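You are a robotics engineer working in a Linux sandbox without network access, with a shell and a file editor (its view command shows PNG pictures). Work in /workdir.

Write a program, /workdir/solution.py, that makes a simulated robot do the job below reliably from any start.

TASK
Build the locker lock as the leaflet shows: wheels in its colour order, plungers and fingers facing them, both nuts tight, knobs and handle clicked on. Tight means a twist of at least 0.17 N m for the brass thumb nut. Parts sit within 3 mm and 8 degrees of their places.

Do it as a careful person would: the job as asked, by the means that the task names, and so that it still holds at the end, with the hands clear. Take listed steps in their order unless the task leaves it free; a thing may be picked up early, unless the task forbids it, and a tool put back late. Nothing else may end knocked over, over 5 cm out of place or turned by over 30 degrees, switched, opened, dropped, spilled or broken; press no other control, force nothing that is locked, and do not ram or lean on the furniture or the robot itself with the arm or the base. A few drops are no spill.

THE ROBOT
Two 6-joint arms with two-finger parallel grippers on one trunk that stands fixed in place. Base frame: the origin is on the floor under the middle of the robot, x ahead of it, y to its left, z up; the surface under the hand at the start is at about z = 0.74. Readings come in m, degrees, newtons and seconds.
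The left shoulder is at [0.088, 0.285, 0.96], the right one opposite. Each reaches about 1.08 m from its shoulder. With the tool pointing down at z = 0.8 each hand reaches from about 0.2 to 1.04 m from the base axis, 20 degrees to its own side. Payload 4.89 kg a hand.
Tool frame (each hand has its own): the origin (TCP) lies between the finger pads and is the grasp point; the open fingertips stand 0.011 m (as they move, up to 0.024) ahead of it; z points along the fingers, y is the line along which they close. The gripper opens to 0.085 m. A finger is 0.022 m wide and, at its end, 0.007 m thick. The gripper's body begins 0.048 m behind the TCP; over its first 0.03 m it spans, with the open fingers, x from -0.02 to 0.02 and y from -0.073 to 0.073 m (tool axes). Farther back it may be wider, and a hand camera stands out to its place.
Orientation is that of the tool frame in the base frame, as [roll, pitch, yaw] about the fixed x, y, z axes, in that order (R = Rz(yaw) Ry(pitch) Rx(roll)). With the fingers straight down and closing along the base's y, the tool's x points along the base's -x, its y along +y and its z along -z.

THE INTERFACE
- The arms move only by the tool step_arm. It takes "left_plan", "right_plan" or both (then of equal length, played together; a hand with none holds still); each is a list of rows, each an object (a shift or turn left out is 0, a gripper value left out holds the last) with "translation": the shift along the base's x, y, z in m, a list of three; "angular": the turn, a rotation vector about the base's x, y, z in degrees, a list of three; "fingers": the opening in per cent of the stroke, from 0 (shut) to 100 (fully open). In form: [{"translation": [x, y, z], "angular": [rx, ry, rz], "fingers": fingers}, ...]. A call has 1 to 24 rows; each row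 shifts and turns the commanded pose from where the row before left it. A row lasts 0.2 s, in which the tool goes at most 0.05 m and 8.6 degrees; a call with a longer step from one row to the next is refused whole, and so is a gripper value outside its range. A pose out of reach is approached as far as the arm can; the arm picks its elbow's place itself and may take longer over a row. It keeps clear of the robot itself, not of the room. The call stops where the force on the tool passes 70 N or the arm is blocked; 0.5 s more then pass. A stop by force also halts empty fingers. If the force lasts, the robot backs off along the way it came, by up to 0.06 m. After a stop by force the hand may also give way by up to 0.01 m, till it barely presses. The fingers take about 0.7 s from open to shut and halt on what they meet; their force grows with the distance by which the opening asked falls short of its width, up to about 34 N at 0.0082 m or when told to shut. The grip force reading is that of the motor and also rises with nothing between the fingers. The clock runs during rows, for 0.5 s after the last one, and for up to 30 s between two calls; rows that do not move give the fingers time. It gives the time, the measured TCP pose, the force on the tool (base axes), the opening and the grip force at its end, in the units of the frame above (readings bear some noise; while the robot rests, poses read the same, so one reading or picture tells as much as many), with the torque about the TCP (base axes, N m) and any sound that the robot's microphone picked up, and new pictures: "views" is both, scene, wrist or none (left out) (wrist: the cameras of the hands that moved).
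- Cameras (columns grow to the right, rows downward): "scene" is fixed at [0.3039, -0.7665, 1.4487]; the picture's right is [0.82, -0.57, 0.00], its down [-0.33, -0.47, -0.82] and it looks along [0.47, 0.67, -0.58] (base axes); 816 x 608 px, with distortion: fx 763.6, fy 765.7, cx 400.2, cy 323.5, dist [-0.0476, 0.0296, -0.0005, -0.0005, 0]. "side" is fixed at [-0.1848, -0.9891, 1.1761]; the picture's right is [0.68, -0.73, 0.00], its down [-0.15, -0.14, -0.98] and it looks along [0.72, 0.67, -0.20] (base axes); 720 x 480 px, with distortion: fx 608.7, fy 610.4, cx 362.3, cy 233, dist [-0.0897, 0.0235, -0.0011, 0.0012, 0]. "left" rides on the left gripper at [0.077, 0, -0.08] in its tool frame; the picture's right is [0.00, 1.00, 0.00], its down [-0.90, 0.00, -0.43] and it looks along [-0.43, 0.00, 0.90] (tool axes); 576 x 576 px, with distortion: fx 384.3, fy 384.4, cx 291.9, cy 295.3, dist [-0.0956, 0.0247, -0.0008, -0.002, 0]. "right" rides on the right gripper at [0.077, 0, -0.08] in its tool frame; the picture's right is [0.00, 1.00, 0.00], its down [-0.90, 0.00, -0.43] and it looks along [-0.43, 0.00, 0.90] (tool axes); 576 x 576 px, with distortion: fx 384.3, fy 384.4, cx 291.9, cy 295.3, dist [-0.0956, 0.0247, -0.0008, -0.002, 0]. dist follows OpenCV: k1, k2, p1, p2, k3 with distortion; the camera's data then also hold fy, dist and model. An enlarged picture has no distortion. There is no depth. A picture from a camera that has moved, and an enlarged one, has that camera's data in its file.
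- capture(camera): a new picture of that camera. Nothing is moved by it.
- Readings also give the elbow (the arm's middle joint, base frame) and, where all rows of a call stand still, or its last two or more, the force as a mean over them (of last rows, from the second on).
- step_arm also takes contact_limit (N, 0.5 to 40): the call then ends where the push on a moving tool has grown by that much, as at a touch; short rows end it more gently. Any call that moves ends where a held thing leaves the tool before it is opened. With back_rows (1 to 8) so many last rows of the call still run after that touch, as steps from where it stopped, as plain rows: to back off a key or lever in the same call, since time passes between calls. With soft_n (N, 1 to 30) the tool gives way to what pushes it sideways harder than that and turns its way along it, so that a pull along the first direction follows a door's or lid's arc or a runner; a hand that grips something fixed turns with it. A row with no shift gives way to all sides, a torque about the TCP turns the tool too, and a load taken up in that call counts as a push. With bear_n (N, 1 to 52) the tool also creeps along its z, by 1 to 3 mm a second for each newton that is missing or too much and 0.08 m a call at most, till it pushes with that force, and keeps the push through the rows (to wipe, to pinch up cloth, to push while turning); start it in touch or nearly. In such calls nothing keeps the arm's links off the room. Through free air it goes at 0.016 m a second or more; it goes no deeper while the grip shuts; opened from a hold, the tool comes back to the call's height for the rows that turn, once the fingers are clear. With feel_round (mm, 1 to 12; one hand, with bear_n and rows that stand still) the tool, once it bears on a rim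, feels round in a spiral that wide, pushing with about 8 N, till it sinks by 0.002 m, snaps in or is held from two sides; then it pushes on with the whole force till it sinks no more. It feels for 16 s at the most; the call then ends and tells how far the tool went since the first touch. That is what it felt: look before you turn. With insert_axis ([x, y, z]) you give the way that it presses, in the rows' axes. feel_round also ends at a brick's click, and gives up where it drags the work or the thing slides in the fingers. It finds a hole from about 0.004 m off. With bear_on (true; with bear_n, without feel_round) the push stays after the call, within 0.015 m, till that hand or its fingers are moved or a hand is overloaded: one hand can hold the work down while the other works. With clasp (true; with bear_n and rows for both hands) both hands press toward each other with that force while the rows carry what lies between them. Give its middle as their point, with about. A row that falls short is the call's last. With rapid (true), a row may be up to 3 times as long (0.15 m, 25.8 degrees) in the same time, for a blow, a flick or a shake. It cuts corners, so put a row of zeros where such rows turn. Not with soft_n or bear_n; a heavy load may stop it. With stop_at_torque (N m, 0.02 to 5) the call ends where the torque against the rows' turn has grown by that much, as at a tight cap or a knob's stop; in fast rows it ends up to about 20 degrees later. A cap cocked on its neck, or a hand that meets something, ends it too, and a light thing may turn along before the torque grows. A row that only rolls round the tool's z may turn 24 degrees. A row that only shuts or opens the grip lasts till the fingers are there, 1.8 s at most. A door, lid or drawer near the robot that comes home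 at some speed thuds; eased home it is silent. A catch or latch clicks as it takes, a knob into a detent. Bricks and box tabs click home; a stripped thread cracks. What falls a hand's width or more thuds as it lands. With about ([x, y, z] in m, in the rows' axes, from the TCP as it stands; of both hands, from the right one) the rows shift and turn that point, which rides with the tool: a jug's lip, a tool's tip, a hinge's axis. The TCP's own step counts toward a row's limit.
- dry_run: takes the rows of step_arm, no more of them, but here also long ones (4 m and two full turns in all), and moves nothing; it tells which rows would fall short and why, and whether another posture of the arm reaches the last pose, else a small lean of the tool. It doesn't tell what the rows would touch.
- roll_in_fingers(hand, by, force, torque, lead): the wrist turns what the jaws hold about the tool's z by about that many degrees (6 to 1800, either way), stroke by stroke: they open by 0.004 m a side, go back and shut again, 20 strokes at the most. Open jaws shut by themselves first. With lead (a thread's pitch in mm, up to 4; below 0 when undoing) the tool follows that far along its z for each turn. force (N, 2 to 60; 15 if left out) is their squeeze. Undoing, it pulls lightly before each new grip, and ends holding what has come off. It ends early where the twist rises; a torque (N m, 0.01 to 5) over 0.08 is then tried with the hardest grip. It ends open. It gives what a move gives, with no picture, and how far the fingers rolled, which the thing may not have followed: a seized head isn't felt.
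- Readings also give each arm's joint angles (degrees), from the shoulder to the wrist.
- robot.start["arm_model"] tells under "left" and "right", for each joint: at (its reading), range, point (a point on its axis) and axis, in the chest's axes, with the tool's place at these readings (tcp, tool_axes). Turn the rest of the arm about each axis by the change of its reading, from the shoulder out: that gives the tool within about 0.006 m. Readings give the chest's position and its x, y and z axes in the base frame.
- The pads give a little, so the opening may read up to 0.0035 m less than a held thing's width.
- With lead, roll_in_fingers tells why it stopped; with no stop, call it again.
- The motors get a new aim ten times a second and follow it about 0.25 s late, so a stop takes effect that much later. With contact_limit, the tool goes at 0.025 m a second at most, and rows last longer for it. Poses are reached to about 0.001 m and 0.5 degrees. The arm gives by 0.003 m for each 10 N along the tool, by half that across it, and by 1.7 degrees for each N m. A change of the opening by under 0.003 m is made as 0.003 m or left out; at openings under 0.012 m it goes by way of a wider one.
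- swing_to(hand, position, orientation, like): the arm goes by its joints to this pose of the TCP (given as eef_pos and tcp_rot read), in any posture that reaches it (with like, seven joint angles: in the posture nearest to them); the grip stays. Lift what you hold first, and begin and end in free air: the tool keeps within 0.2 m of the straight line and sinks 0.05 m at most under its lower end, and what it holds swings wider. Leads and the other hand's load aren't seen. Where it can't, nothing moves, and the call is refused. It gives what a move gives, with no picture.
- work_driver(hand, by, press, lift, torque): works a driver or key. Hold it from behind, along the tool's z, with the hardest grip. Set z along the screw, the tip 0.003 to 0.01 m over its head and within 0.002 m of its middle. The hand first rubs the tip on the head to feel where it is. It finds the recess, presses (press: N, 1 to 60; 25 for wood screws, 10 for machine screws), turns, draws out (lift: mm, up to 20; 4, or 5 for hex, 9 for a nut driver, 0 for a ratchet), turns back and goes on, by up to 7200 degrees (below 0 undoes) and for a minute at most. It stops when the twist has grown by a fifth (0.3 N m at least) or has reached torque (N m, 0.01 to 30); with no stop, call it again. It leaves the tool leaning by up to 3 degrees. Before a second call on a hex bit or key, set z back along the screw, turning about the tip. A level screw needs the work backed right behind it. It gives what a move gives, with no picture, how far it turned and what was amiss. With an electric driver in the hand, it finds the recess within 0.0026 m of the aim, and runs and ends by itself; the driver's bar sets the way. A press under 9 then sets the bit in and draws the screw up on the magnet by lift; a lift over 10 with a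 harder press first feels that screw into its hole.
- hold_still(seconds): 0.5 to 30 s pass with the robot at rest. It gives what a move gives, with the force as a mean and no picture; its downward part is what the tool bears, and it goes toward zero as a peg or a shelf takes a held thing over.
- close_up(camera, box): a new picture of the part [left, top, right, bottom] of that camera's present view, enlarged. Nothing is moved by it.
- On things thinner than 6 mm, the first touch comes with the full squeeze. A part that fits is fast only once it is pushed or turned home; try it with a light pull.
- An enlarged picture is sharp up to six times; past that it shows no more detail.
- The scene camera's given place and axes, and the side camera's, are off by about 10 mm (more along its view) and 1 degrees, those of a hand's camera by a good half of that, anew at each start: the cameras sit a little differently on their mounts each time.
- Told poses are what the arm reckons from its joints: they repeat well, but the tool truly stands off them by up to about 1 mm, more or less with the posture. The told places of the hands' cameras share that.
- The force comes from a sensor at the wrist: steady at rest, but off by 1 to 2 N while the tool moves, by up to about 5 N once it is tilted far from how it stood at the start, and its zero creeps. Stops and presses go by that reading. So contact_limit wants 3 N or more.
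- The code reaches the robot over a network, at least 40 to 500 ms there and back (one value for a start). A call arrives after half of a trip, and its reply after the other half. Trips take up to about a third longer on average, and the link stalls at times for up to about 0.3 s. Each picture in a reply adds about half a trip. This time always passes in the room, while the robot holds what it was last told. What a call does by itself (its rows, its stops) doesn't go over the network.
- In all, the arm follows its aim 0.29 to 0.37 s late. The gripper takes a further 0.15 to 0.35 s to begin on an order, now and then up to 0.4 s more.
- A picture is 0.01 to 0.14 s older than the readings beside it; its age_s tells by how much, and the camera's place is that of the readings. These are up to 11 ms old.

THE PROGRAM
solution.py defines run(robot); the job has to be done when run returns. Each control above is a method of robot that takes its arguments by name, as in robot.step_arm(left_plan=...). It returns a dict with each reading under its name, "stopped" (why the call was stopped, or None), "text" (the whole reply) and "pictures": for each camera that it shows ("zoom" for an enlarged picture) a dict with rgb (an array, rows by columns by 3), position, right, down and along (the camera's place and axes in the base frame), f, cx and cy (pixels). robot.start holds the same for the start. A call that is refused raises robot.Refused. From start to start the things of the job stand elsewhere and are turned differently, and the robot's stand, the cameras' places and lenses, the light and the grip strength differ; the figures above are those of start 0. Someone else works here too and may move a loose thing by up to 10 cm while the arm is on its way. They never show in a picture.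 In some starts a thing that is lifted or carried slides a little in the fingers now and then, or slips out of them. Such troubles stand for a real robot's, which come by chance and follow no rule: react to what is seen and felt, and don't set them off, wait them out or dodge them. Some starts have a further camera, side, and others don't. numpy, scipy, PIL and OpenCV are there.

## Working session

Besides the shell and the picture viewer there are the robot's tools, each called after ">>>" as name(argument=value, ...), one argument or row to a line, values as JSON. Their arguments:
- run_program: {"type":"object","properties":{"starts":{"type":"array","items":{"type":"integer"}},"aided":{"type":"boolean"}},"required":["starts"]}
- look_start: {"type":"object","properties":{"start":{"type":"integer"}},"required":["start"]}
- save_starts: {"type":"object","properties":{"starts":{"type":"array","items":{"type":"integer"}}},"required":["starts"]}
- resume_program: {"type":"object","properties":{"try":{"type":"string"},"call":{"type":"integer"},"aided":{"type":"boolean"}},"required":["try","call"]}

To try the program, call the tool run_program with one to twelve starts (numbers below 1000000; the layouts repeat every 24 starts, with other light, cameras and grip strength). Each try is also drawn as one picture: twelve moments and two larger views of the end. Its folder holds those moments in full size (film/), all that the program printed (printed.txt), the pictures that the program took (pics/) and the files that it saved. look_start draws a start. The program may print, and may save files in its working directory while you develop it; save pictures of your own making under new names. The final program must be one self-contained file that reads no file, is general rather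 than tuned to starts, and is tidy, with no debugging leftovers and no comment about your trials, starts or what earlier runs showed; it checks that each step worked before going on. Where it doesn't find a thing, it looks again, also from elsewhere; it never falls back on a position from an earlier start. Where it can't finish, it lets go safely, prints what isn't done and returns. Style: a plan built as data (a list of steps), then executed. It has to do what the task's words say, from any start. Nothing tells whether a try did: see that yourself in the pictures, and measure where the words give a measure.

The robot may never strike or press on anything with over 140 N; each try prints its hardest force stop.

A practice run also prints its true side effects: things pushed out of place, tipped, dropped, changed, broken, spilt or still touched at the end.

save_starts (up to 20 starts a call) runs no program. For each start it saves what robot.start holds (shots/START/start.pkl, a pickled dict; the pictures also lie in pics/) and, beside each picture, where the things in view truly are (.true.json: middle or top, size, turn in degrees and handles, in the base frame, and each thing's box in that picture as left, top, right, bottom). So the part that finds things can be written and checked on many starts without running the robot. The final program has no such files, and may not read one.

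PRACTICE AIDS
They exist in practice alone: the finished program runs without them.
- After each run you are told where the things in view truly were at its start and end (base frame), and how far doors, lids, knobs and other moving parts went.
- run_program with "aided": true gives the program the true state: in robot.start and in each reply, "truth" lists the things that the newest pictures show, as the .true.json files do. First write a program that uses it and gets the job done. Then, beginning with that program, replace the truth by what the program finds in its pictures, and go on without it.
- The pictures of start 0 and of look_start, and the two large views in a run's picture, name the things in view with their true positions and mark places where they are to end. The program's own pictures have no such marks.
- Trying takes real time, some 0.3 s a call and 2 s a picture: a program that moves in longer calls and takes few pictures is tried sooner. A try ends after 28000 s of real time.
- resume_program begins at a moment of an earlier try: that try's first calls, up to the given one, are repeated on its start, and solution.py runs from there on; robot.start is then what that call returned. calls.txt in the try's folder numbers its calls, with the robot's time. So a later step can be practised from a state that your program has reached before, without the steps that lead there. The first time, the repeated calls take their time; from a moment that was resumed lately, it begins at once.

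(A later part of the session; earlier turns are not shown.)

```bash
cd /workdir && cat src/c_vision.py src/d_find.py
```

```text
# ---------------------------------------------------------------- fitting shapes to pictures

EDGE = 0.12  # the contrast, in log brightness, from which an edge counts as clear


def camera_pose(picture):
    axes = np.column_stack([picture["right"], picture["down"], picture["along"]])
    return pose(1000 * np.asarray(picture["position"]), Rotation.from_matrix(axes).as_matrix())


class View:
    """An enlarged picture of a hand camera.

    `tool` and `camera` are the poses that it was taken from, `doubt` is how far the latter may be off.
    """

    def __init__(self, picture, tool, camera, doubt, opening):
        self.rgb = np.ascontiguousarray(picture["rgb"][..., :3], np.uint8)
        self.k = np.array([[picture["f"], 0, picture["cx"]], [0, picture["f"], picture["cy"]], [0, 0, 1.0]])
        self.tool, self.camera, self.doubt = tool, camera, doubt
        self.hand = hand_shape(opening)
        self._slopes = {}

    def pixels(self, in_camera):
        q = in_camera @ self.k.T
        return q[..., :2] / np.maximum(q[..., 2:], 1.0)

    def project(self, points):
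        return self.pixels(apply(inverse(self.camera), points))

    def on_level(self, uv, z):
        """Where the rays of these pixels meet the level z."""
        uv = np.asarray(uv, float)
        rays = np.concatenate([uv, np.ones_like(uv[..., :1])], -1) @ (self.camera[:3, :3] @ np.linalg.inv(self.k)).T
        return self.camera[:3, 3] + rays * (z - self.camera[2, 3]) / np.minimum(rays[..., 2:], -1e-3)

    def scale(self, point):
        """Pixels to the millimetre at a point."""
        return self.k[0, 0] / max(apply(inverse(self.camera), point)[2], 20.0)

    def shows(self, uv, border=3):
        size = np.array(self.rgb.shape[1::-1])
        return ((uv > border) & (uv < size - 1 - border)).all(-1)

    def shadow(self, things, margin):
        """A mask of the pixels that the (shape, pose) pairs cover."""
        mask = np.zeros(self.rgb.shape[:2], np.uint8)
        for shape, at in things:
            for s in shape.solids:
                hull = apply(inverse(self.camera) @ at, s.hull(margin))
                if hull[:, 2].max() > 5:
                    hull[:, 2] = np.maximum(hull[:, 2], 10)
                    cv2.fillConvexPoly(mask, cv2.convexHull(self.pixels(hull).astype(np.int32)), 1)
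        return mask

    def open_at(self, uv):
        """Which pixels are in the picture and clear of the hand."""
        return self.shows(uv, 6) & (sample(self.shadow([(self.hand, self.tool)], self.doubt), uv) == 0)

    def screened(self, points, screens, margin=0.8):
        """Which points any of the (shape, pose) pairs keeps from view."""
        hidden = np.zeros(len(points), bool)
        for shape, at in screens:
            back = inverse(at)
            hidden |= shape.hides(apply(back, points), apply(back, self.camera[:3, 3]), margin)
        return hidden

    def colours(self, points):
        return sample(self.rgb, self.project(points)).astype(float)

    def slopes(self, blur):
        """Contrast across columns and across rows, for each colour, at this blur in pixels."""
        if blur not in self._slopes:
            soft = cv2.GaussianBlur(np.log(self.rgb.astype(np.float32) + 25), (0, 0), blur)
            gain = 2.5 * np.hypot(blur, 0.8) / 8
            self._slopes[blur] = (gain * cv2.Sobel(soft, -1, 1, 0), gain * cv2.Sobel(soft, -1, 0, 1))
        return self._slopes[blur]

    def contrast(self, uv, normals, blur):
        gx, gy = self.slopes(blur)
        return np.linalg.norm(sample(gx, uv) * normals[..., :1] + sample(gy, uv) * normals[..., 1:], axis=-1)

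    def outline(self, shape, in_camera, step, screens=(), whole=False):
        """The shape's edge points that are in view: in its own frame, as pixels, and their normals there.

        With whole, those outside the picture or behind the hand are kept.
        """
        eye = inverse(in_camera)[:3, 3]
        edges = shape.edges(eye, step)
        if not whole:
            edges = edges[self.shows(self.pixels(apply(in_camera, edges[:, :3])))]
            screens = screens if shape is PADS else [*screens, (self.hand, self.tool)]
        edges = edges[~shape.hides(edges[:, :3], eye)]
        edges = edges[~self.screened(apply(self.camera @ in_camera, edges[:, :3]), screens)]
        uv = self.pixels(apply(in_camera, edges[:, :3]))
        along = self.pixels(apply(in_camera, edges[:, :3] + 0.05 * edges[:, 3:])) - uv
        return edges[:, :3], uv, along[:, ::-1] * (1, -1) / (np.linalg.norm(along, axis=1, keepdims=True) + 1e-9)

    def support(self, shape, at, screens=(), step=1.0):
        """The share of the shape's outline, from 0 to 1, under which the picture has an edge."""
        _, uv, normals = self.outline(shape, inverse(self.camera) @ at, step, screens)
        if len(uv) < 12:
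            return 0.0
        reach = max(1.0, 0.25 * self.scale(apply(at, shape.middle)))
        spots = uv[:, None] + np.linspace(-reach, reach, 5)[:, None] * normals[:, None]
        across = self.contrast(spots, normals[:, None], 1.0)
        along = self.contrast(spots, normals[:, None, ::-1] * (1, -1), 1.0)
        return float(np.clip(((across - 1.5 * along).max(1) - 0.04) / EDGE, 0, 1).mean())


def sample(image, uv):
    spots = np.asarray(uv, np.float32).reshape(-1, 2)
    rows = np.pad(spots, ((0, -len(spots) % 256 + 256), (0, 0))).reshape(-1, 256, 2)
    out = cv2.remap(image, rows, None, cv2.INTER_LINEAR, borderMode=cv2.BORDER_REPLICATE)
    return out.reshape(-1, *image.shape[2:])[:len(spots)].reshape(*np.shape(uv)[:-1], *image.shape[2:])


def nearest_edges(view, uv, normals, reach):
    """For each outline point: how far along its normal the likeliest edge lies, and how clear that is."""
    blur = 1.0 if reach < 5 else 2.0
    steps = np.linspace(-2 * reach, 2 * reach, 2 * int(3 * reach / blur) + 3)
    c = view.contrast(uv[:, None] + steps[:, None] * normals[:, None], normals[:, None], blur)
    before, here, after = c[:, :-2], c[:, 1:-1], c[:, 2:]
    merit = (here >= before) * (here > after) * here ** 2 / (here ** 2 + EDGE ** 2)
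    best = np.arange(len(c)), (merit * np.exp(-0.5 * (steps[1:-1] / reach) ** 2)).argmax(1)
    between = 0.5 * (after - before)[best] / np.maximum((2 * here - before - after)[best], 1e-6)
    return steps[best[1] + 1] + np.clip(between, -1, 1) * (steps[1] - steps[0]), merit[best]


def fit(sights, placed, spread, reaches):
    """Finds the unknowns x that lay outlines on their edges.

    sights: (view, shape, step, screens) each. placed(x): each shape's pose in its view's camera.
    spread: how far each unknown may be from zero. reaches: how far to look for edges, round by round.
    """
    spread = np.asarray(spread, float)
    x, free = np.zeros(len(spread)), np.flatnonzero(spread)
    for reach in reaches:
        poses = placed(x)
        trials = [placed(x + 0.01 * np.eye(len(x))[i]) for i in free]
        parts = []
        for n, (view, shape, step, screens) in enumerate(sights):
            points, uv, normals = view.outline(shape, poses[n], step, screens)
            if len(points) >= 8:
                pixels = max(1.2, reach * view.k[0, 0] / np.median(apply(poses[n], points)[:, 2]))
                off, clear = nearest_edges(view, uv, normals, pixels)
                moves = [((view.pixels(apply(t[n], points)) - uv) * normals).sum(1) / 0.01 for t in trials]
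                parts.append(np.column_stack([clear, np.column_stack([off, *moves]) / pixels]))
        if not parts:
            break
        table = np.vstack(parts)
        clear, off, moves = table[:, 0], table[:, 1], table[:, 2:]
        change = np.zeros(len(free))
        for width in (1.5, 0.8, 0.5, 0.5):
            weighted = moves.T * clear / (1 + ((off - moves @ change) / width) ** 2)
            change = np.linalg.solve(weighted @ moves + np.diag(spread[free] ** -2),
                                     weighted @ off - x[free] * spread[free] ** -2)
        x[free] += change
    return x


def refine(view, shape, at, spread, reaches=(1.0, 0.6, 0.35, 0.2, 0.2), screens=(), step=1.0):
    """The pose near `at` that fits best; spread gives the freedom along and about the base's x, y, z."""
    back = inverse(view.camera)
    return nudged(at, fit([(view, shape, step, screens)], lambda x: [back @ nudged(at, x)], spread, reaches))


def top_view(view, image, middle, half, cell, z):
    """The image laid on the level z round a point: columns along the base's x, rows along its y."""
    ticks = (np.arange(2 * half + 1) - half) * cell
    points = np.dstack([*np.meshgrid(middle[0] + ticks, middle[1] + ticks), np.full((len(ticks),) * 2, z)])
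    uv = view.project(points)
    return sample(image, uv), uv


def search(view, shape, poses, span, cell, screens=()):
    """Slides each of the poses over the level, by up to span, and ranks them as (match, pose)."""
    middle = apply(poses[0], shape.middle)
    soft = cv2.GaussianBlur(np.log(view.rgb.astype(np.float32) + 25), (0, 0), max(0.6, 0.7 * cell * view.scale(middle)))
    outlines = []
    for at in poses:
        _, uv, normals = view.outline(shape, inverse(view.camera) @ at, 1.5 * cell, screens, whole=True)
        spots = view.on_level(uv, middle[2])
        along = view.on_level(uv + normals[:, ::-1] * (1, -1), middle[2]) - spots
        outlines.append((np.rint((spots - middle)[:, :2] / cell).astype(int), 2 * np.arctan2(along[:, 1], along[:, 0])))
    size = min(max(np.abs(spots).max(initial=1) for spots, _ in outlines), int(3 * shape.radius / cell))
    slide = int(np.ceil(span / cell))
    level, uv = top_view(view, soft, middle, size + slide, cell, middle[2])
    gx, gy = 0.3 * cv2.Sobel(level, -1, 1, 0), 0.3 * cv2.Sobel(level, -1, 0, 1)
    xx, yy, xy = (gx * gx).sum(2), (gy * gy).sum(2), (gx * gy).sum(2)
    grain = np.dstack([yy - xx, -2 * xy]) * (view.open_at(uv) / (xx + yy + EDGE ** 2))[..., None]
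    ranked = []
    for at, (spots, angles) in zip(poses, outlines):
        template = np.zeros((2 * size + 1, 2 * size + 1, 2), np.float32)
        columns, rows = (np.clip(spots, -size, size) + size).T
        np.add.at(template, (rows, columns), np.column_stack([np.cos(angles), np.sin(angles)]))
        _, match, _, spot = cv2.minMaxLoc(cv2.matchTemplate(grain.astype(np.float32), template, cv2.TM_CCORR))
        ranked.append((match / max(len(spots), 10), shifted(at, np.r_[(np.array(spot) - slide) * cell, 0])))
    return sorted(ranked, key=lambda item: -item[0])


# ---------------------------------------------------------------- telling the parts from the table and from each other

def tones(rgb):
    """Red against green, green against blue, and brightness, all as logarithms."""
    r, g, b = np.moveaxis(np.log(np.asarray(rgb, np.float32) + 6), -1, 0)
    return np.stack([r - g, g - b, g], -1)


def oddness(difference):
    """How far a difference of tones goes beyond what grain and shade do to the wood; over 1 is a thing."""
    return np.linalg.norm(difference / (0.09, 0.12, 0.8), axis=-1)


def patches(view, free):
    """(pixels, tone) of each patch, within the mask, that does not look like the table round it."""
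    if free.sum() < 500:
        return []
    seen = tones(cv2.GaussianBlur(view.rgb, (0, 0), 1.0))
    seen[~free] = np.median(seen[free], axis=0)
    ground = ndimage.median_filter(cv2.resize(seen, (48, 48), interpolation=cv2.INTER_AREA), (11, 11, 1))
    seen -= cv2.resize(ground, free.shape[::-1])
    odd = ndimage.binary_opening(ndimage.binary_closing((oddness(seen) > 1) & free, iterations=2), iterations=2)
    labels, count = ndimage.label(odd)
    core = ndimage.binary_erosion(odd, iterations=2)
    return [(np.argwhere(labels == n)[:, ::-1], np.median(seen[core & (labels == n)], axis=0)) for n in range(1, count + 1)]


def turned_to_mark(view, kind, at):
    """The pose of a round part, turned to where both sides of its mark are seen; None if they are not."""
    mark, angles = kind.mark, np.arange(360)
    out, across = (heading(angles + a)[:, None, None] for a in (0, 90))
    points = np.linspace(*mark.radii, 8)[:, None] * out + mark.height * UP
    points = points + np.array([-mark.half_width, mark.half_width])[:, None, None] * across
    uv = view.project(apply(at, points))
    along = view.project(apply(at, points + out)) - uv
    normals = along[..., ::-1] * (1, -1) / np.linalg.norm(along, axis=-1, keepdims=True)
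    hidden = kind.shape.hides(points.reshape(-1, 3) + 0.6 * UP, apply(inverse(at), view.camera[:3, 3]), 0.4)
    blur = max(1, round(0.25 * view.scale(at[:3, 3])))
    edge = view.contrast(uv, normals, blur) - view.contrast(uv, normals[..., ::-1] * (1, -1), blur)
    edge = np.maximum(edge, 0) * (view.open_at(uv) & ~hidden.reshape(edge.shape))
    clear = (edge / (edge + EDGE)).mean(2).min(1)
    return at @ flat(0, 0, 0, clear.argmax() - mark.bearing) if clear.max() > 0.3 else None


def likely_poses(view, kind, spot, span):
    """(support, pose) for the best ways in which a part may stand within span of a spot, the best first."""
    shape = kind.shape
    cell = float(np.clip(shape.radius / 45, 0.5, 3.0))
    yaws = np.linspace(0, kind.period, int(kind.period * shape.radius / cell / 120) + 1, endpoint=False)
    ranked = [at for _, at in search(view, shape, [flat(*spot, yaw) @ pose(-shape.middle * (1, 1, 0)) for yaw in yaws], span, cell)]
    starts = ranked[:1] + [at for at in ranked if kind.period > 180 and abs(wrap(yaw_of(at) - yaw_of(ranked[0]))) > 150][:1]
    reaches = (2 * cell, cell, 0.6, 0.35, 0.2, 0.2)
    fits = [refine(view, shape, at, (3, 3, 0, 0, 0, 5 if kind.period else 0), reaches) for at in starts]
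    return sorted([(view.support(shape, at), at) for at in fits], key=lambda item: -item[0])


def recognise(view, kinds, spot, area):
    """(kind, pose) of the part that stands near the spot; None unless its kind and its turn are both plain."""
    found = []
    for kind in kinds:
        if area > 8 * kind.shape.radius or kind.shape.radius < 50:
            level = TABLE_Z - STICKS.low[2] * (kind.shape is COVER)
            found += [(*item, kind) for item in likely_poses(view, kind, (*spot[:2], level), 6 + kind.shape.radius / 2)]
    found.sort(key=lambda item: -item[0])
    if not found or found[0][0] < 0.58 or (len(found) > 1 and found[0][0] - found[1][0] < 0.03):
        return None
    _, at, kind = found[0]
    at = turned_to_mark(view, kind, at) if kind.mark else at
    return None if at is None else (kind, at)
```

```bash
cd /workdir && cat src/e_arm.py src/f_bench.py src/g_plan.py
```

```text
# ---------------------------------------------------------------- the arms

FULL_STRETCH = 817.0  # upper arm and forearm in line
WRIST_ASIDE = 134.0  # from the arm's plane to the wrist
WRIST_LINK = 100.0
TOOL_LENGTH = 242.0  # from the wrist to the TCP
ARM_RADIUS = 48.0
DOWN = np.diag([-1.0, 1.0, -1.0])


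def tool_axes(yaw, lean=0.0, towards=0.0):
    """Fingers down and the camera looking along yaw, then leaned so that the fingers point towards a bearing."""
    return turn(lean * heading(towards - 90)) @ turn((0, 0, yaw)) @ DOWN


@dataclass
class Posture:
    slack: np.ndarray  # what is left of the arm's stretch
    roll: np.ndarray  # the last joint, counter-clockwise seen from behind the tool
    room: np.ndarray  # the gap to the wall


class Arm:
    """One arm with its hand and camera."""

    def __init__(self, robot, name):
        self.robot, self.name = robot, name
        self.side = 1 if name == "left" else -1
        self.reply = robot.start
        self.offset = np.zeros(3)  # what the arm's own reckoning is short of
        self.shoulder = 1000 * (np.array(robot.start["arm_model"][name]["point"][0]) + robot.start["chest position"])
        self.lens = robot.start["pictures"][name]
        self.told_mount = inverse(self.tool) @ camera_pose(self.lens)
        self.mount, self.doubt = self.told_mount, 12.0
        self.wall = flat(0, 1e4, 0)  # its y points into the wall
        self.rest = pose((370, 310 * self.side, 1000), DOWN)

    def reading(self, what):
        return np.array(self.reply[f"{self.name}_{what}"], float)

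    @property
    def tool(self):
        axes = Rotation.from_euler("xyz", self.reading("tcp_rot"), degrees=True).as_matrix()
        return pose(1000 * self.reading("eef_pos") + self.offset, axes)

    @property
    def opening(self):
        return 1000 * float(self.reading("grip_width"))

    @property
    def force(self):
        return self.reading("ft_force")

    def posture(self, tool):
        """How the arm stands for a tool pose, or for an array of them."""
        x, z = tool[..., :3, 0], tool[..., :3, 2]
        wrist = tool[..., :3, 3] - TOOL_LENGTH * z - self.shoulder
        aside = np.degrees(np.arcsin(np.minimum(1.0, WRIST_ASIDE / np.linalg.norm(wrist[..., :2], axis=-1))))
        across = heading(bearing(wrist) + self.side * aside + 90)
        link = np.cross(z, across)
        link /= np.linalg.norm(link, axis=-1, keepdims=True) + 1e-9
        forearm_end = wrist - WRIST_LINK * link + self.side * WRIST_ASIDE * across
        roll = np.degrees(np.arctan2((np.cross(link, x) * z).sum(-1), -(link * x).sum(-1)))
        depth = inverse(self.wall)[1]
        joints = (np.stack([wrist, forearm_end]) + self.shoulder) @ depth[:3] + depth[3]
        hand = (depth @ tool)[..., :3] @ HAND_CORNERS.T + (depth @ tool)[..., 3:]
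        return Posture(FULL_STRETCH - np.linalg.norm(forearm_end, axis=-1), roll,
                       -np.maximum(joints.max(0) + ARM_RADIUS, hand.max(-1)))

    def reaches(self, tool, slack=3.0):
        posture = self.posture(tool)
        return (posture.slack > slack) & (np.abs(posture.roll) < 168) & (posture.room > 15) & (self.side * tool[..., 1, 3] > -250)

    def drawn_in(self, tool):
        """The nearest pose with these axes that is in reach and off the wall."""
        for _ in range(4):
            posture = self.posture(tool)
            if posture.slack > 2 and posture.room > 13:
                break
            inward = heading(bearing(self.shoulder - tool[:3, 3]))
            tool = shifted(tool, max(0.0, 2.5 - posture.slack) * inward - max(0.0, 14 - posture.room) * self.wall[:3, 1])
        return tool

    def eye_at(self, position, axes):
        """The tool pose that brings the camera to a position, as nearly as the arm can."""
        return self.drawn_in(pose(position - axes @ self.mount[:3, 3], axes))

    def way(self, start, end, pace):
        """Poses from start to end, one for each row, turning the way that the last joint allows."""
        spin = yaw_of(end[:3, :3] @ start[:3, :3].T)
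        spin += 360 * np.round((self.posture(end).roll - self.posture(start).roll - spin) / 360)
        rest = turn_of(turn((0, 0, -spin)) @ end[:3, :3] @ start[:3, :3].T)
        shift = end[:3, 3] - start[:3, 3]
        count = int(np.ceil(max(np.linalg.norm(shift) / pace, np.linalg.norm(rest + spin * UP) / 8.0, 1e-6)))
        return [self.drawn_in(pose(start[:3, 3] + t * shift, turn(t * spin * UP) @ turn(t * rest) @ start[:3, :3]))
                for t in np.arange(1, count) / count] + [end]

    def play(self, rows, **options):
        """Runs the rows; tells whether they ran to their end."""
        for first in range(0, len(rows), 24):
            self.reply = self.robot.step_arm(**{f"{self.name}_plan": rows[first:first + 24]}, **options)
            if self.reply["stopped"]:
                return False
        return True

    def move(self, *goals, pace=46.0, opening=None, idle=1, **options):
        rows, here = [], self.tool
        for goal in goals:
            for there in self.way(here, goal, pace):
                shift, spin = there[:3, 3] - here[:3, 3], turn_of(there[:3, :3] @ here[:3, :3].T)
                count = int(max(np.linalg.norm(shift) / 49.5, np.linalg.norm(spin) / 8.5)) + 1
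                rows += [{"translation": (shift / count / 1000).tolist(), "angular": (spin / count).tolist()}] * count
                here = there
        if opening is not None:
            rows[len(rows) // 2] = dict(rows[len(rows) // 2], fingers=100 * min(opening / STROKE, 1.0))
        return self.play(rows + [{}] * idle, **options)

    def roll(self, by, **options):
        """Turns the tool about its own z, clockwise seen from behind."""
        count = int(abs(by) / 23) + 1
        return self.play([{"angular": (self.tool[:3, 2] * by / count).tolist()}] * count + [{}], **options)

    def fingers(self, opening):
        return self.play([{"fingers": 100 * float(np.clip(opening / STROKE, 0, 1))}])

    def look(self, points=None):
        """A picture that just holds the points, or the camera's whole view."""
        size = len(self.lens["rgb"])
        box = [0, 0, size, size]
        if points is not None:
            seen = apply(inverse(self.tool @ self.mount), points)
            rays = np.clip(seen[:, :2] / np.maximum(seen[:, 2:], 10), -1, 1)
            rays *= 1 + self.lens["dist"][0] * (rays ** 2).sum(1, keepdims=True)
            uv = np.clip(self.lens["f"] * rays + (self.lens["cx"], self.lens["cy"]), 0, size)
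            half = int(np.clip(np.ptp(uv, axis=0).max() / 2, size / 12, size / 2))
            u, v = np.clip((uv.min(0) + uv.max(0)) / 2, half, size - half).astype(int).tolist()
            box = [u - half, v - half, u + half, v + half]
        picture = self.robot.close_up(camera=self.name, box=box)["pictures"]["zoom"]
        tool = shifted(camera_pose(picture) @ inverse(self.told_mount), self.offset)
        return View(picture, tool, tool @ self.mount, self.doubt, self.opening)


# ---------------------------------------------------------------- what stands on the table

class Setback(Exception):
    """Something did not go as meant; worth another look and another try."""


class Stuck(Exception):
    """The job cannot go on."""


@dataclass(eq=False)
class Part:
    kind: Kind
    at: np.ndarray
    fitted: bool = False


class Bench:
    """The table and everything on it, as last seen."""

    def __init__(self):
        self.base = self.table = None
        self.fixtures = {}
        self.parts = []

    def things(self, but=None):
        return [*self.fixtures.items(), *((p.kind.shape, p.at) for p in self.parts if p is not but)]

    def loose(self, kind):
        return [p for p in self.parts if p.kind is kind and not p.fitted]

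    def add(self, kind, at):
        self.parts.append(Part(kind, at))
        if kind.shape is COVER:
            self.fixtures.setdefault(STICKS, at)

    def covers(self, spot):
        """Whether a known part accounts for what is seen at a spot."""
        return any(p.kind.shape.distance(apply(inverse(p.at), spot)) < 9 for p in self.parts)


class Relief:
    """The height of whatever stands on each square millimetre of the table, grown sideways by a margin."""

    CORNER, SIZE = np.array([200, -900]), np.array([1200, 1800])

    def __init__(self, things, margin):
        self.heights = np.full(self.SIZE[::-1], TABLE_Z, np.float32)
        hulls = [apply(at, s.hull()) for shape, at in things for s in shape.solids]
        for hull in sorted(hulls, key=lambda h: h[:, 2].max()):
            outline = cv2.convexHull(np.rint(hull[:, :2] - self.CORNER).astype(np.int32))
            cv2.fillConvexPoly(self.heights, outline, max(hull[:, 2].max(), TABLE_Z))
        self.heights = cv2.dilate(self.heights, cv2.getStructuringElement(cv2.MORPH_ELLIPSE, (2 * margin + 1,) * 2))

    def room(self, at, points):
        """How far points that ride on a pose could sink before they touch."""
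        points = apply(at, points)
        columns, rows = np.clip(np.rint(points[:, :2] - self.CORNER).astype(int), 0, self.SIZE - 1).T
        return (points[:, 2] - self.heights[rows, columns]).min()


@functools.lru_cache
def hand_points(*openings):
    return np.vstack([CAMERA_AND_WRIST.skin(10), *(hand_shape(round(opening)).skin(4) for opening in openings)])


# ---------------------------------------------------------------- choosing grasps

SPARE = 5.0  # between each open pad and the part
STAND_OFF = 65.0  # how far back the hand waits while it looks at a part
PITCHES = either_way(*range(0, 49, 6))
REGRASP_COST = 4.0


@dataclass
class Place:
    """Where a part is to be let go."""
    at: np.ndarray
    depth: float = 0.0  # how far it slides in to get there
    lean: float = 90.0  # the most that the tool may lean
    fall: float = 0.0  # how far it may be left to slide down by itself, where the fingers cannot follow
    on_base: bool = False


@dataclass
class Move:
    cost: float
    part: Part
    arm: Arm
    grasp: np.ndarray  # the tool's pose in the part's frame
    width: float
    place: Place


def grasp_for(hold, top, pitch, cant):
    """The tool's pose over a part's axis, as deep as the hold allows and with the pads' lowest corner close to the axis."""
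    tip, half = fingertip(hold.width), hold.width / 2 + SPARE + 7.5
    tool = pose(rotation=turn((0, pitch, 0)) @ DOWN)
    corner = 11 * np.sign(pitch)
    tool = shifted(tool, (corner * (1 - abs(pitch) / 50), 0, 0) - apply(tool, (-corner, 0, tip)))
    canted = pose((max(hold.low, 0) + top) / 2 * UP, turn((cant, 0, 0)))
    lowest = apply(canted @ tool, corners((-11, -half, tip), (11, half, tip)))[:, 2].min()
    return canted @ raised(tool, (hold.low - lowest) / canted[2, 2])


@functools.lru_cache
def grasps_of(kind):
    """Tool poses in the frame of an upright part, with the width and the cost of each."""
    rows = []
    for hold in kind.holds:
        for pitch, cant in itertools.product(PITCHES, hold.cants):
            tool = grasp_for(hold, kind.shape.high[2], pitch, cant)
            rows += [(flat(along, 0, 0, across) @ tool, hold.width, hold.cost + abs(pitch) / 12 + abs(cant) / 2.5 + abs(along) / 25)
                     for across, along in itertools.product(hold.across, hold.along)]
    return [np.array(column) for column in zip(*rows)]


def strain(arm, tools, rise):
    """What each tool pose costs the arm; infinite where it, or the way up from it, is out of reach."""
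    posture = arm.posture(tools)
    sight = (tools[..., :3, :3] @ (arm.mount[:3, 3] - 20 * UP))
    slant = np.degrees(np.arccos(sight[..., 2] / np.linalg.norm(sight, axis=-1)))
    cost = (posture.roll / 160) ** 4 + np.maximum(slant - 42, 0) / 8 + np.maximum(20 - posture.slack, 0) / 12
    return np.where(arm.reaches(tools, 4) & arm.reaches(raised(tools, rise), 2.5) & (slant < 66), cost, np.inf)


class Planner:
    """Finds the next move of one part: to its place in the lock if it can, else to a free spot on the way."""

    def __init__(self, bench, arms, part):
        self.bench, self.arms, self.part = bench, arms, part
        self.tight, self.wide = (Relief(bench.things(but=part), margin) for margin in (1, 4))
        self.grasps, self.widths, costs = grasps_of(part.kind)
        self.pick_costs = {arm: costs + strain(arm, part.at @ self.grasps, 15) for arm in arms}
        self.pick_crowding = functools.lru_cache(None)(self.pick_crowding)

    def crowding(self, tool, index):
        hand = hand_points(self.widths[index], self.widths[index] + 2 * SPARE)
        if self.wide.room(tool, hand) > 0.9:
            return 0.0
        return 1.5 if self.tight.room(tool, hand) > 0.9 else np.inf

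    def pick_crowding(self, index):
        return max(self.crowding(self.part.at @ self.grasps[index] @ pose(-back * UP), index) for back in (0, 12, 25, 45))

    def move_to(self, place):
        """The cheapest move straight to a place, or None."""
        kind = self.part.kind
        yaws = [0] if kind.mark else np.arange(0, 360, kind.period or 15)
        ends = np.array([place.at @ flat(0, 0, 0, yaw) for yaw in yaws])
        tools = ends[:, None] @ self.grasps
        best = None
        for arm in self.arms:
            costs = self.pick_costs[arm] + strain(arm, tools, place.depth + 8)
            costs[180 - lean_of(tools) > place.lean + 0.5] = np.inf
            for end, grasp in zip(*np.unravel_index(np.argsort(costs, axis=None), costs.shape)):
                if costs[end, grasp] >= (best.cost if best else np.inf):
                    break
                cost = costs[end, grasp] + self.pick_crowding(grasp)
                cost += self.crowding(raised(tools[end, grasp], place.fall), grasp) if cost < np.inf else 0
                if cost < (best.cost if best else np.inf):
                    best = Move(cost, self.part, arm, self.grasps[grasp], self.widths[grasp], replace(place, at=ends[end]))
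        return best

    def free_spots(self, goal):
        """Poses on the near half of the table with room all round, the handiest first."""
        roomy = Relief(self.bench.things(but=self.part), 22)
        spots = [self.bench.base @ flat(x, y, 0, yaw) for x in range(-300, 301, 20) for y in range(-290, -100, 20)
                 for yaw in range(-150, 181, 30)]
        spots.sort(key=lambda at: apart(at, goal) + 0.3 * apart(at, self.part.at) + abs(wrap(yaw_of(at) - yaw_of(goal))))
        return (at for at in spots if roomy.room(at, self.part.kind.shape.skin(6)) > -0.5)

    def next_move(self, goal):
        direct = self.move_to(goal)
        if direct and direct.cost < REGRASP_COST:
            return direct
        for spot in itertools.islice(self.free_spots(goal.at), 0, 200, 5):
            first = self.move_to(Place(spot))
            second = first and Planner(self.bench, self.arms, Part(self.part.kind, spot)).move_to(goal)
            if second:
                first.cost += second.cost + REGRASP_COST
                return direct if direct and direct.cost < first.cost else first
        return direct
```

```bash
cd /workdir && cat src/h_survey.py src/j_steps.py dev/build.sh dev/rec.py dev/state.py dev/x3.py dev/common.py
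```

```text
# ---------------------------------------------------------------- looking the table over

class Lookout:
    """Uses the hand cameras to keep the bench up to date."""

    def __init__(self, bench, arms):
        self.bench, self.arms = bench, arms
        self.colours = None

    def travel(self, arm, goal, opening=None, load=None):
        """Takes the hand, with the part that it may hold, to a pose, passing over whatever is in the way."""
        for other in self.arms:
            if other is not arm and goal is not arm.rest and apart(other.tool, other.rest) > 20:
                self.travel(other, other.rest)
        start = arm.tool
        points = hand_points(round(arm.opening), round(opening or arm.opening))
        if load:
            points = np.vstack([points, apply(inverse(start) @ load.at, load.kind.shape.skin(4))])
        relief = Relief(self.bench.things(but=load), 14)
        level = min(start[2, 3], goal[2, 3])
        for _ in range(5):
            ends = [arm.drawn_in(raised(t, max(0.0, level - t[2, 3]))) for t in (start, goal)]
            lack = 14 - min(relief.room(t, points) for t in [ends[0], *arm.way(*ends, 10)])
            if lack <= 0:
                break
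            level = max(level + lack + 1, min(level + 2 * lack, max(start[2, 3], goal[2, 3])))
        if not arm.move(ends[0], ends[0], ends[1], ends[1], goal, opening=opening, pace=36 if load else 46):
            raise Setback(f"the {arm.name} arm was stopped on its way: {arm.reply['stopped']}")

    def hover(self, arm, eye, yaw=0.0, lean=0.0):
        self.travel(arm, arm.eye_at(eye, tool_axes(yaw, lean, bearing(eye - arm.shoulder))), opening=STROKE)

    def find_base(self, arm):
        for y in (50, 200, -100):
            self.hover(arm, np.array([650, y, TABLE_Z + 360]))
            view = arm.look()
            match, at = max((search(view, BASE, [flat(830, y, TABLE_Z + z, yaw) for yaw in range(-130, -49, 2)], 220, 4.0)[0]
                             for z in (-14, 0, 14)), key=lambda item: item[0])
            if match > 0.22:
                self.bench.base = flat(*at[:2, 3], TABLE_Z, yaw_of(at))
                return
        raise Stuck("the lock's base is nowhere to be seen")

    def calibrate(self, arm):
        """Finds how the camera really sits on the hand, from the finger pads and four views of the base."""
        base, outward = self.bench.base, bearing(self.bench.base[:3, 3] - arm.shoulder)
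        self.hover(arm, apply(base, (-20 * arm.side, -200, 340)))
        views = [arm.look()]
        axes = tool_axes(outward + 120, 12, outward)
        self.travel(arm, arm.drawn_in(pose(apply(base, (-40 * arm.side, 0, FLOOR)) - 115 * axes[:, 2], axes)))
        for roll in (0, 120, 120):
            arm.roll(roll)
            views.append(arm.look())

        def placed(x):
            mount = arm.told_mount @ nudged(np.eye(4), x[:6])
            return [inverse(v.tool @ mount) @ nudged(base, x[6:]) for v in views] + [inverse(mount)] * len(views)

        sights = [(v, BASE, 2.0, ()) for v in views]
        rough = fit(sights, placed, (6, 6, 12, 0.5, 0.5, 0.5, 20, 20, 0, 0, 0, 5), np.repeat((16, 12, 8, 6, 4, 3, 2), 2))
        x = rough + fit(sights + [(v, PADS, 0.25, ()) for v in views], lambda x: placed(rough + x),
                        (6, 6, 12, 1, 1, 1, 20, 20, 2, 0.2, 0.2, 5), np.repeat((4, 3, 2, 1.5, 1, 0.7, 0.5, 0.3, 0.2), 2))
        if np.mean([v.support(BASE, v.camera @ at) for v, at in zip(views, placed(x))]) < 0.65 or abs(x[8]) > 4:
            raise Setback(f"the {arm.name} camera's pictures do not agree")
        print(arm.name, "calibration", x)
        arm.mount, arm.doubt = arm.told_mount @ nudged(np.eye(4), x[:6]), 1.5
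        if BASE not in self.bench.fixtures:
            self.bench.base = self.bench.table = self.bench.fixtures[BASE] = nudged(base, x[6:] * (1, 1, 0, 0, 0, 1))
        arm.offset = arm.offset + (self.bench.base - nudged(base, x[6:]))[:3, 3]

    def find_table(self, arm):
        """The wall runs along the table's left edge, where the left arm has to mind it."""
        self.hover(arm, apply(self.bench.base, (-300, -300, 360)), yaw=30)
        view = arm.look()
        table = refine(view, TABLE, self.bench.table, (80, 80, 0, 0, 0, 0), (40, 20, 10, 5, 3), step=2.0)
        print("table", table[:3, 3], view.support(TABLE, table))
        self.bench.table = table
        arm.wall = table @ flat(TABLE.low[0] - 12, 0, 0, 90)

    def read_leaflet(self, arm):
        """Finds the leaflet and takes the wheels' colours from its third panel."""
        for x in (-20, -130, 70):
            self.hover(arm, apply(self.bench.base, (x, -150, 330)), lean=22)
            view, at = arm.look(), self.bench.base @ flat(0, 230, 0) @ LEAFLET_STANCE
            for span in (170, 40, 20):
                at = search(view, LEAFLET, [nudged(at, (0, 0, 0, 0, 0, a)) for a in range(-8, 9, 2)], span, 3.0)[0][1]
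            at = refine(view, LEAFLET, at, (20, 20, 0, 0, 0, 5), (10, 6, 4, 4, 3, 2, 2, 1.5, 1), step=2.0)
            print("leaflet", at[:3, 3], view.support(LEAFLET, at))
            drawn = apply(at, np.array(DRAWN_WHEELS)[:, None] + corners((-3.5, -1, 0), (3.5, 1, 0)))
            if view.support(LEAFLET, at) > 0.75 and view.open_at(view.project(drawn)).all():
                self.bench.fixtures[LEAFLET_STAND] = at @ inverse(LEAFLET_STANCE)
                close = arm.look(drawn.reshape(-1, 3))
                seen = np.median(tones(close.colours(drawn)), axis=1)[:, :2]
                print(seen)
                self.colours = max(itertools.permutations(("red", "yellow", "blue")),
                                   key=lambda order: (seen * [KINDS[f"{c} wheel"].tone[:2] for c in order]).sum())
                return
        raise Stuck("the leaflet cannot be read")

    def scan(self, arm):
        """Adds the new parts in the camera's view to the bench; gives the spots that it could not make out."""
        view, unclear = arm.look(), []
        on_table = cv2.erode(view.shadow([(TABLE, self.bench.table)], 0), np.ones((15, 15))) > 0
        free = on_table & (view.shadow([(view.hand, view.tool), *self.bench.things()], 4) == 0)
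        for uv, tone in sorted(patches(view, free), key=lambda patch: -len(patch[0])):
            points = view.on_level(uv, TABLE_Z + 10)
            spot = (points.min(0) + points.max(0)) / 2
            area = len(uv) / view.scale(spot) ** 2
            kinds = [k for k in KINDS.values() if np.linalg.norm((tone - k.tone) * (1, 1, 0.35)) < 0.32]
            if area < 70 or not kinds or sample(view.shadow(self.bench.things(), 5), uv).mean() > 0.5:
                continue
            found = None
            if view.shows(uv).all() and apart(pose(spot), view.camera) < 1.2 * (view.camera[2, 3] - TABLE_Z):
                margin = 45 if KINDS["cam"] in kinds and abs(tone[2]) < 0.7 and area < 700 else 16
                close = arm.look(corners(points.min(0) - (margin, margin, 10), points.max(0) + (margin, margin, 18)))
                found = recognise(close, kinds, spot, area)
            print("  patch", spot[:2], round(area), tone, found and (found[0].name, found[1][:2, 3], round(yaw_of(found[1]))))
            if not found:
                unclear.append(spot)
            elif not self.bench.covers(apply(found[1], found[0].shape.middle)):
                self.bench.add(*found)
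        return unclear

    def look_over(self, spot, aside=0.0, height=260.0):
        """Scans a spot from nearby, standing aside of the arm's line by an angle."""
        arm = min(self.arms, key=lambda a: np.linalg.norm(spot - a.shoulder))
        yaw = bearing(spot - arm.shoulder) + aside * arm.side
        self.hover(arm, spot - 0.35 * height * heading(yaw) + height * UP, yaw, lean=8.0)
        return self.scan(arm)

    def survey(self, missing):
        """Scans the whole table, then the unclear spots, till missing() is empty."""
        unclear = []
        for arm in sorted(self.arms, key=lambda a: -apart(a.tool, a.rest)):
            for x, y, yaw, lean in ((110, -80, 0, 15), (125, -255, 0, 0), (370, -260, 10, 0), (370, -80, 10, 15)):
                self.hover(arm, apply(self.bench.table, (-x * arm.side, y, 360)), yaw * arm.side, lean)
                unclear += self.scan(arm)
        for aside, spot in itertools.product((55, -40), unclear):
            if missing() and not self.bench.covers(spot):
                self.look_over(spot, aside)


# ---------------------------------------------------------------- the plan

@dataclass
class Step:
    """One part to fit: where it belongs on the base, how far it slides on, and how it is made fast."""
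    kind: str
    seat: tuple
    depth: float
    finish: str = "seat"
    lean: float = 30.0
    fall: float = 0.0


def build_plan(colours):
    """The leaflet's panels in their order, with the wheels' colours as read from it."""
    return [
        *(Step("spacer", (x, 0, FLOOR), 38) for x in STUDS_X),
        *(Step("collar", (x, 0, FLOOR), 30) for x in WHEELS_X),
        *(Step(f"{colour} wheel", (x, 0, 31), 21) for colour, x in zip(colours, WHEELS_X)),
        *(Step("click spring", (x, SOCKETS_Y, FLOOR), 6) for x in WHEELS_X),
        Step("cam", (CAM_X, 0, FLOOR), 30),
        Step("fence", (WHEELS_X[1], FENCE_Y, FLOOR), 16),
        Step("cover", (0, 0, 42), 19, lean=50, fall=7),
        *(Step("nut", (x, 0, 48), 12, "screw", lean=0) for x in STUDS_X),
        Step("handle", (CAM_X, 0, 49), 12, "click", lean=12),
        *(Step("knob", (x, 0, 49), 12, "click", lean=12) for x in WHEELS_X),
    ]
#!/bin/bash
# build.sh [extra.py ...] : dev build with recorder ; build.sh final : plain
cd /workdir
if [ "$1" = final ]; then cat src/[a-z]_*.py > solution.py; else cat src/[a-z]_*.py "$@" dev/rec.py > solution.py; fi
python3 -m py_compile solution.py && wc -l solution.py

# ---- dev recorder
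import pickle as _pk, time as _tm, os as _os, sys as _sys
_N=[0]
_look=Arm.look
def _rec_look(self,points=None):
    v=_look(self,points)
    _os.makedirs('v',exist_ok=True); _N[0]+=1; v.number=_N[0]
    d={k:x for k,x in v.__dict__.items() if k not in('hand','rgb')}
    d['png']=cv2.imencode('.png',v.rgb,[cv2.IMWRITE_PNG_COMPRESSION,1])[1]; d['call']=self.robot.n; d['opening']=self.opening; d['arm']=self.name; d['by']=_sys._getframe(1).f_code.co_name
    _pk.dump(d,open('v/%03d.pkl'%_N[0],'wb'))
    _LOG.write('   view %d by %s\n'%(_N[0],d['by']))
    return v
Arm.look=_rec_look
_LOG=open('log.txt','w',buffering=1)
class _Rec:
    def __init__(s,r): s._r=r; s.start=r.start; s.Refused=r.Refused; s.n=0; s.t0=_tm.time()
    def __getattr__(s,name):
        f=getattr(s._r,name)
        def g(**kw):
            t=_tm.time(); r=f(**kw); s.n+=1
            hs=[h for h in('left','right') if h+'_plan' in kw or kw.get('hand')==h]
            o={k:(len(v) if 'plan' in k else v) for k,v in kw.items()}
            _LOG.write('#%d %.0f+%.1f %s %s t=%s'%(s.n,t-s.t0,_tm.time()-t,name,o,r.get('clock')))
            for h in hs: _LOG.write(' %s %s F%s M%s w%.1f/%s'%([round(x*1000,1) for x in r[h+'_eef_pos']],r[h+'_tcp_rot'],r[h+'_ft_force'],r[h+'_moment'],1000*r[h+'_grip_width'],r[h+'_finger_force']))
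            extra=[l for l in r['text'].split('\n') if not l.startswith(('left_','right_','clock','chest','left joints','right joints')) and 'times; it has' not in l]
            _LOG.write(' %s\n'%(' | '.join(extra)))
            return r
        return g
_print=print
def print(*a,**k): _print(*a,**k,file=_LOG)
np.set_printoptions(precision=2,suppress=True,linewidth=200)
_run=run
def run(robot): _run(_Rec(robot))

def save_state(name,look):
    names={id(v):k for k,v in globals().items() if isinstance(v,Shape)}
    b=look.bench
    _pk.dump(dict(call=look.arms[0].robot.n,base=b.base,table=b.table,fix={names[id(k)]:v for k,v in b.fixtures.items()},parts=[(p.kind.name,p.at,p.fitted) for p in b.parts],
       arms=[{k:getattr(a,k) for k in('offset','mount','told_mount','doubt','wall','shoulder','lens')} for a in look.arms],colours=look.colours),open(name+'.pkl','wb'))

def run(robot):
    L,R=arms=[Arm(robot,'left'),Arm(robot,'right')]
    b=Bench(); look=Lookout(b,arms)
    look.find_base(R); look.calibrate(R); look.calibrate(L); look.find_table(L); look.read_leaflet(L); print(look.colours)
    plan=build_plan(look.colours)
    def missing(): return [k for k in KINDS if len(b.loose(KINDS[k]))<sum(s.kind==k for s in plan)]
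    look.survey(missing); print('missing',missing(),len(b.parts)); _print('missing',missing(),len(b.parts),look.colours)
    save_state('s0',look)
import sys,json,glob,os,pickle
import numpy as np, cv2
from PIL import Image
np.set_printoptions(precision=2,suppress=True,linewidth=200)
def load_src(pat='*'):
    g={'__name__':'sol'}
    import types
    m=types.ModuleType('sol'); sys.modules['sol']=m
    src=''.join(open(f).read() for f in sorted(glob.glob('/workdir/src/[a-z]_%s.py'%pat)))
    open('/workdir/tmp/_sol.py','w').write(src)
    exec(compile(src,'/workdir/tmp/_sol.py','exec'),m.__dict__)
    return m
S=load_src()
globals().update({k:v for k,v in S.__dict__.items() if not k.startswith('__')})
def pic(f):
    j=json.load(open(f[:-4]+'.json')); j['rgb']=np.array(Image.open(f).convert('RGB')); return j
def draw(view,items,img=None,step=1.0,screens=(),gain=1.3,col=(0,255,0)):
    img=np.clip(view.rgb*gain,0,255).astype(np.uint8) if img is None else img
    for shape,at in items:
        _,uv,n=view.outline(shape,inverse(view.camera)@at,step,screens)
        for u,v in np.round(uv).astype(int): img[v,u]=col
    return img
def grid(ims,out,cols,scale=1):
    h=max(i.shape[0] for i in ims);w=max(i.shape[1] for i in ims)
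    M=np.zeros((h*((len(ims)+cols-1)//cols),w*cols,3),np.uint8)
    for k,i in enumerate(ims): M[k//cols*h:k//cols*h+i.shape[0],k%cols*w:k%cols*w+i.shape[1]]=i if i.ndim==3 else i[...,None]
    if scale!=1: M=cv2.resize(M,None,fx=scale,fy=scale,interpolation=cv2.INTER_AREA)
    Image.fromarray(M).save(out)
def tri(obs):
    A=np.zeros((3,3));b=np.zeros(3)
    for v,uv in obs:
        o=v.camera[:3,3]; d=v.camera[:3,:3]@np.linalg.inv(v.k)@[uv[0],uv[1],1]; d/=np.linalg.norm(d)
        M=np.eye(3)-np.outer(d,d);A+=M;b+=M@o
    return np.linalg.solve(A,b)
def rv(run,n):
    f=glob.glob('/workdir/runs/%s/v/%03d.pkl'%(run if '_' in run else run.replace('/','_start'),n))[0]
    d=pickle.load(open(f,'rb')); v=View.__new__(View); v.__dict__.update(d)
    v.rgb=cv2.imdecode(d['png'],1); v.hand=hand_shape(d['opening']); v._slopes={}
    return v
def truth(s):
    return json.load(open('/workdir/shots/%d/pics/000_scene.true.json'%(s%24)))['things']
```

```bash
cd /workdir; ls runs/008_start0; cut -c1-260 runs/008_start0/log.txt | head -60
```

```text
calls.txt
film
film.png
log.txt
pics
printed.txt
s0.pkl
solution.py
v
#1 0+2.9 step_arm {'left_plan': 12} t=3.2 [369.6, 309.1, 1000.1] [180.0, 0.0, 180.0] F[0.2, 0.0, 0.3] M[0.03, 0.02, -0.02] w85.1/0.1 
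#2 3+3.2 step_arm {'right_plan': 12} t=6.5 [726.1, 50.3, 1019.5] [180.0, 0.0, -180.0] F[-0.3, -0.2, 0.4] M[0.04, -0.02, 0.01] w85.1/0.1 
#3 7+3.0 close_up {'camera': 'right', 'box': [0, 0, 576, 576]} t=None 
   view 1 by find_base
#4 14+3.6 step_arm {'right_plan': 6} t=10.7 [731.2, 10.6, 1000.0] [180.0, 0.0, -180.0] F[0.2, -0.2, -0.1] M[0.05, 0.04, -0.01] w85.1/0.0 
#5 17+1.5 close_up {'camera': 'right', 'box': [0, 0, 576, 576]} t=None 
   view 2 by calibrate
#6 19+5.3 step_arm {'right_plan': 24} t=16.5 [834.1, -21.4, 874.4] [-169.6, -6.0, -31.3] F[0.0, 0.5, -0.7] M[-0.06, -0.02, 0.0] w85.1/0.1 
#7 24+2.5 step_arm {'right_plan': 2} t=17.7 [834.0, -21.4, 874.5] [-169.6, -6.0, -31.3] F[-0.3, 0.6, -0.8] M[-0.06, -0.06, 0.0] w85.1/0.0 
#8 27+2.0 close_up {'camera': 'right', 'box': [0, 0, 576, 576]} t=None 
   view 3 by calibrate
#9 29+2.6 step_arm {'right_plan': 7} t=19.9 [834.2, -21.5, 874.6] [-179.7, 12.2, -150.6] F[-0.1, 0.4, -0.7] M[-0.03, -0.02, -0.02] w85.1/0.0 
#10 32+2.2 close_up {'camera': 'right', 'box': [0, 0, 576, 576]} t=None 
   view 4 by calibrate
#11 34+2.5 step_arm {'right_plan': 7} t=22.2 [834.3, -21.5, 874.8] [169.1, -5.7, 89.8] F[-0.2, 0.3, -0.8] M[0.0, -0.04, -0.02] w85.1/0.0 
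#12 36+2.7 close_up {'camera': 'right', 'box': [0, 0, 576, 576]} t=None 
   view 5 by calibrate
right calibration [ 0.15 -1.71  5.95  0.29 -0.14  0.36 -2.91 -0.85 -0.64  0.02 -0.31  0.04]
#13 44+7.4 step_arm {'right_plan': 18} t=30.4 [370.1, -310.5, 999.0] [179.8, -0.1, -179.6] F[-0.3, -0.1, -0.3] M[0.04, -0.02, 0.01] w85.1/0.1 
#14 51+5.0 step_arm {'left_plan': 15} t=34.2 [727.3, 49.7, 999.7] [180.0, 0.0, 180.0] F[-0.4, 0.1, 0.4] M[0.0, -0.04, -0.01] w85.1/0.1 
#15 56+2.0 close_up {'camera': 'left', 'box': [0, 0, 576, 576]} t=None 
   view 6 by calibrate
#16 59+4.4 step_arm {'left_plan': 17} t=38.6 [830.0, 79.6, 875.4] [-169.8, -6.1, -86.7] F[-0.7, -0.2, 0.4] M[0.02, -0.11, 0.01] w85.1/0.0 
#17 63+2.6 step_arm {'left_plan': 2} t=39.8 [830.0, 79.6, 875.5] [-169.8, -6.1, -86.7] F[-0.8, -0.2, 0.6] M[0.02, -0.11, 0.0] w85.1/0.1 
#18 66+2.1 close_up {'camera': 'left', 'box': [0, 0, 576, 576]} t=None 
   view 7 by calibrate
#19 68+2.8 step_arm {'left_plan': 7} t=42.0 [829.8, 79.4, 875.5] [-179.5, 12.0, 153.7] F[-0.8, -0.2, 0.1] M[0.04, -0.13, 0.0] w85.1/0.0 
#20 70+1.8 close_up {'camera': 'left', 'box': [0, 0, 576, 576]} t=None 
   view 8 by calibrate
#21 72+2.2 step_arm {'left_plan': 7} t=44.3 [829.7, 79.4, 875.4] [169.1, -5.7, 34.1] F[-0.7, -0.4, 0.0] M[0.06, -0.12, 0.0] w85.1/0.1 
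#22 75+3.6 close_up {'camera': 'left', 'box': [0, 0, 576, 576]} t=None 
   view 9 by calibrate
left calibration [ 2.27 -0.89 -0.46 -0.54  0.05  0.23 -0.36  0.77 -0.42 -0.08 -0.11 -0.  ]
#23 85+8.8 step_arm {'left_plan': 24} t=53.9 [627.2, 354.4, 1013.5] [179.6, -0.1, -157.6] F[0.3, -0.1, -0.2] M[0.03, 0.02, -0.01] w85.1/0.1 
#24 94+3.0 step_arm {'left_plan': 4} t=55.5 [618.2, 366.9, 1020.0] [-179.9, 0.2, -150.0] F[-0.1, 0.0, -0.1] M[0.02, -0.03, -0.02] w85.1/0.1 
#25 97+2.3 close_up {'camera': 'left', 'box': [0, 0, 576, 576]} t=None 
   view 10 by find_table
table [850.23  26.39 740.  ] 0.6563591345872318
#26 99+3.9 step_arm {'left_plan': 14} t=59.4 [800.6, 35.8, 1021.0] [-168.5, 19.0, -177.9] F[-0.8, -0.2, 0.4] M[0.04, -0.11, -0.01] w85.1/0.0 
#27 103+3.8 close_up {'camera': 'left', 'box': [0, 0, 576, 576]} t=None 
   view 11 by read_leaflet
leaflet [1057.75   -2.47  744.5 ] 0.9614392331158352
#28 108+2.6 close_up {'camera': 'left', 'box': [133, 437, 229, 533]} t=None 
   view 12 by read_leaflet
[[ 1.01  0.03]
 [ 0.32  0.86]
 [-0.32 -0.39]]
('red', 'yellow', 'blue')
#29 111+2.5 step_arm {'left_plan': 8} t=63.0 [864.8, 128.9, 1040.9] [-174.5, 13.8, -179.6] F[-0.5, -0.8, 0.3] M[0.12, -0.09, -0.01] w85.1/0.1 
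#30 114+1.8 close_up {'camera': 'left', 'box': [0, 0, 576, 576]} t=None 
   view 13 by scan
  patch [ 979.91 -149.05] 11519 [-0.6  -0.21  0.16] None
  patch [1043.12  353.39] 4061 [ 0.16  0.93 -0.32] None
  patch [775.27 106.15] 1274 [-0.05 -0.1   0.12] None
#31 116+1.7 close_up {'camera': 'left', 'box': [254, 184, 350, 280]} t=None 
   view 14 by scan
  patch [976.06 113.95] 1264 [-0.51 -0.71 -0.58] ('blue wheel', array([978.48, 113.85]), 94)
#32 118+1.9 close_up {'camera': 'left', 'box': [168, 169, 264, 265]} t=None 
   view 15 by scan
  patch [960.81  26.75] 1228 [ 0.77 -0.24 -0.79] ('red wheel', array([963.65,  24.99]), -16)
```

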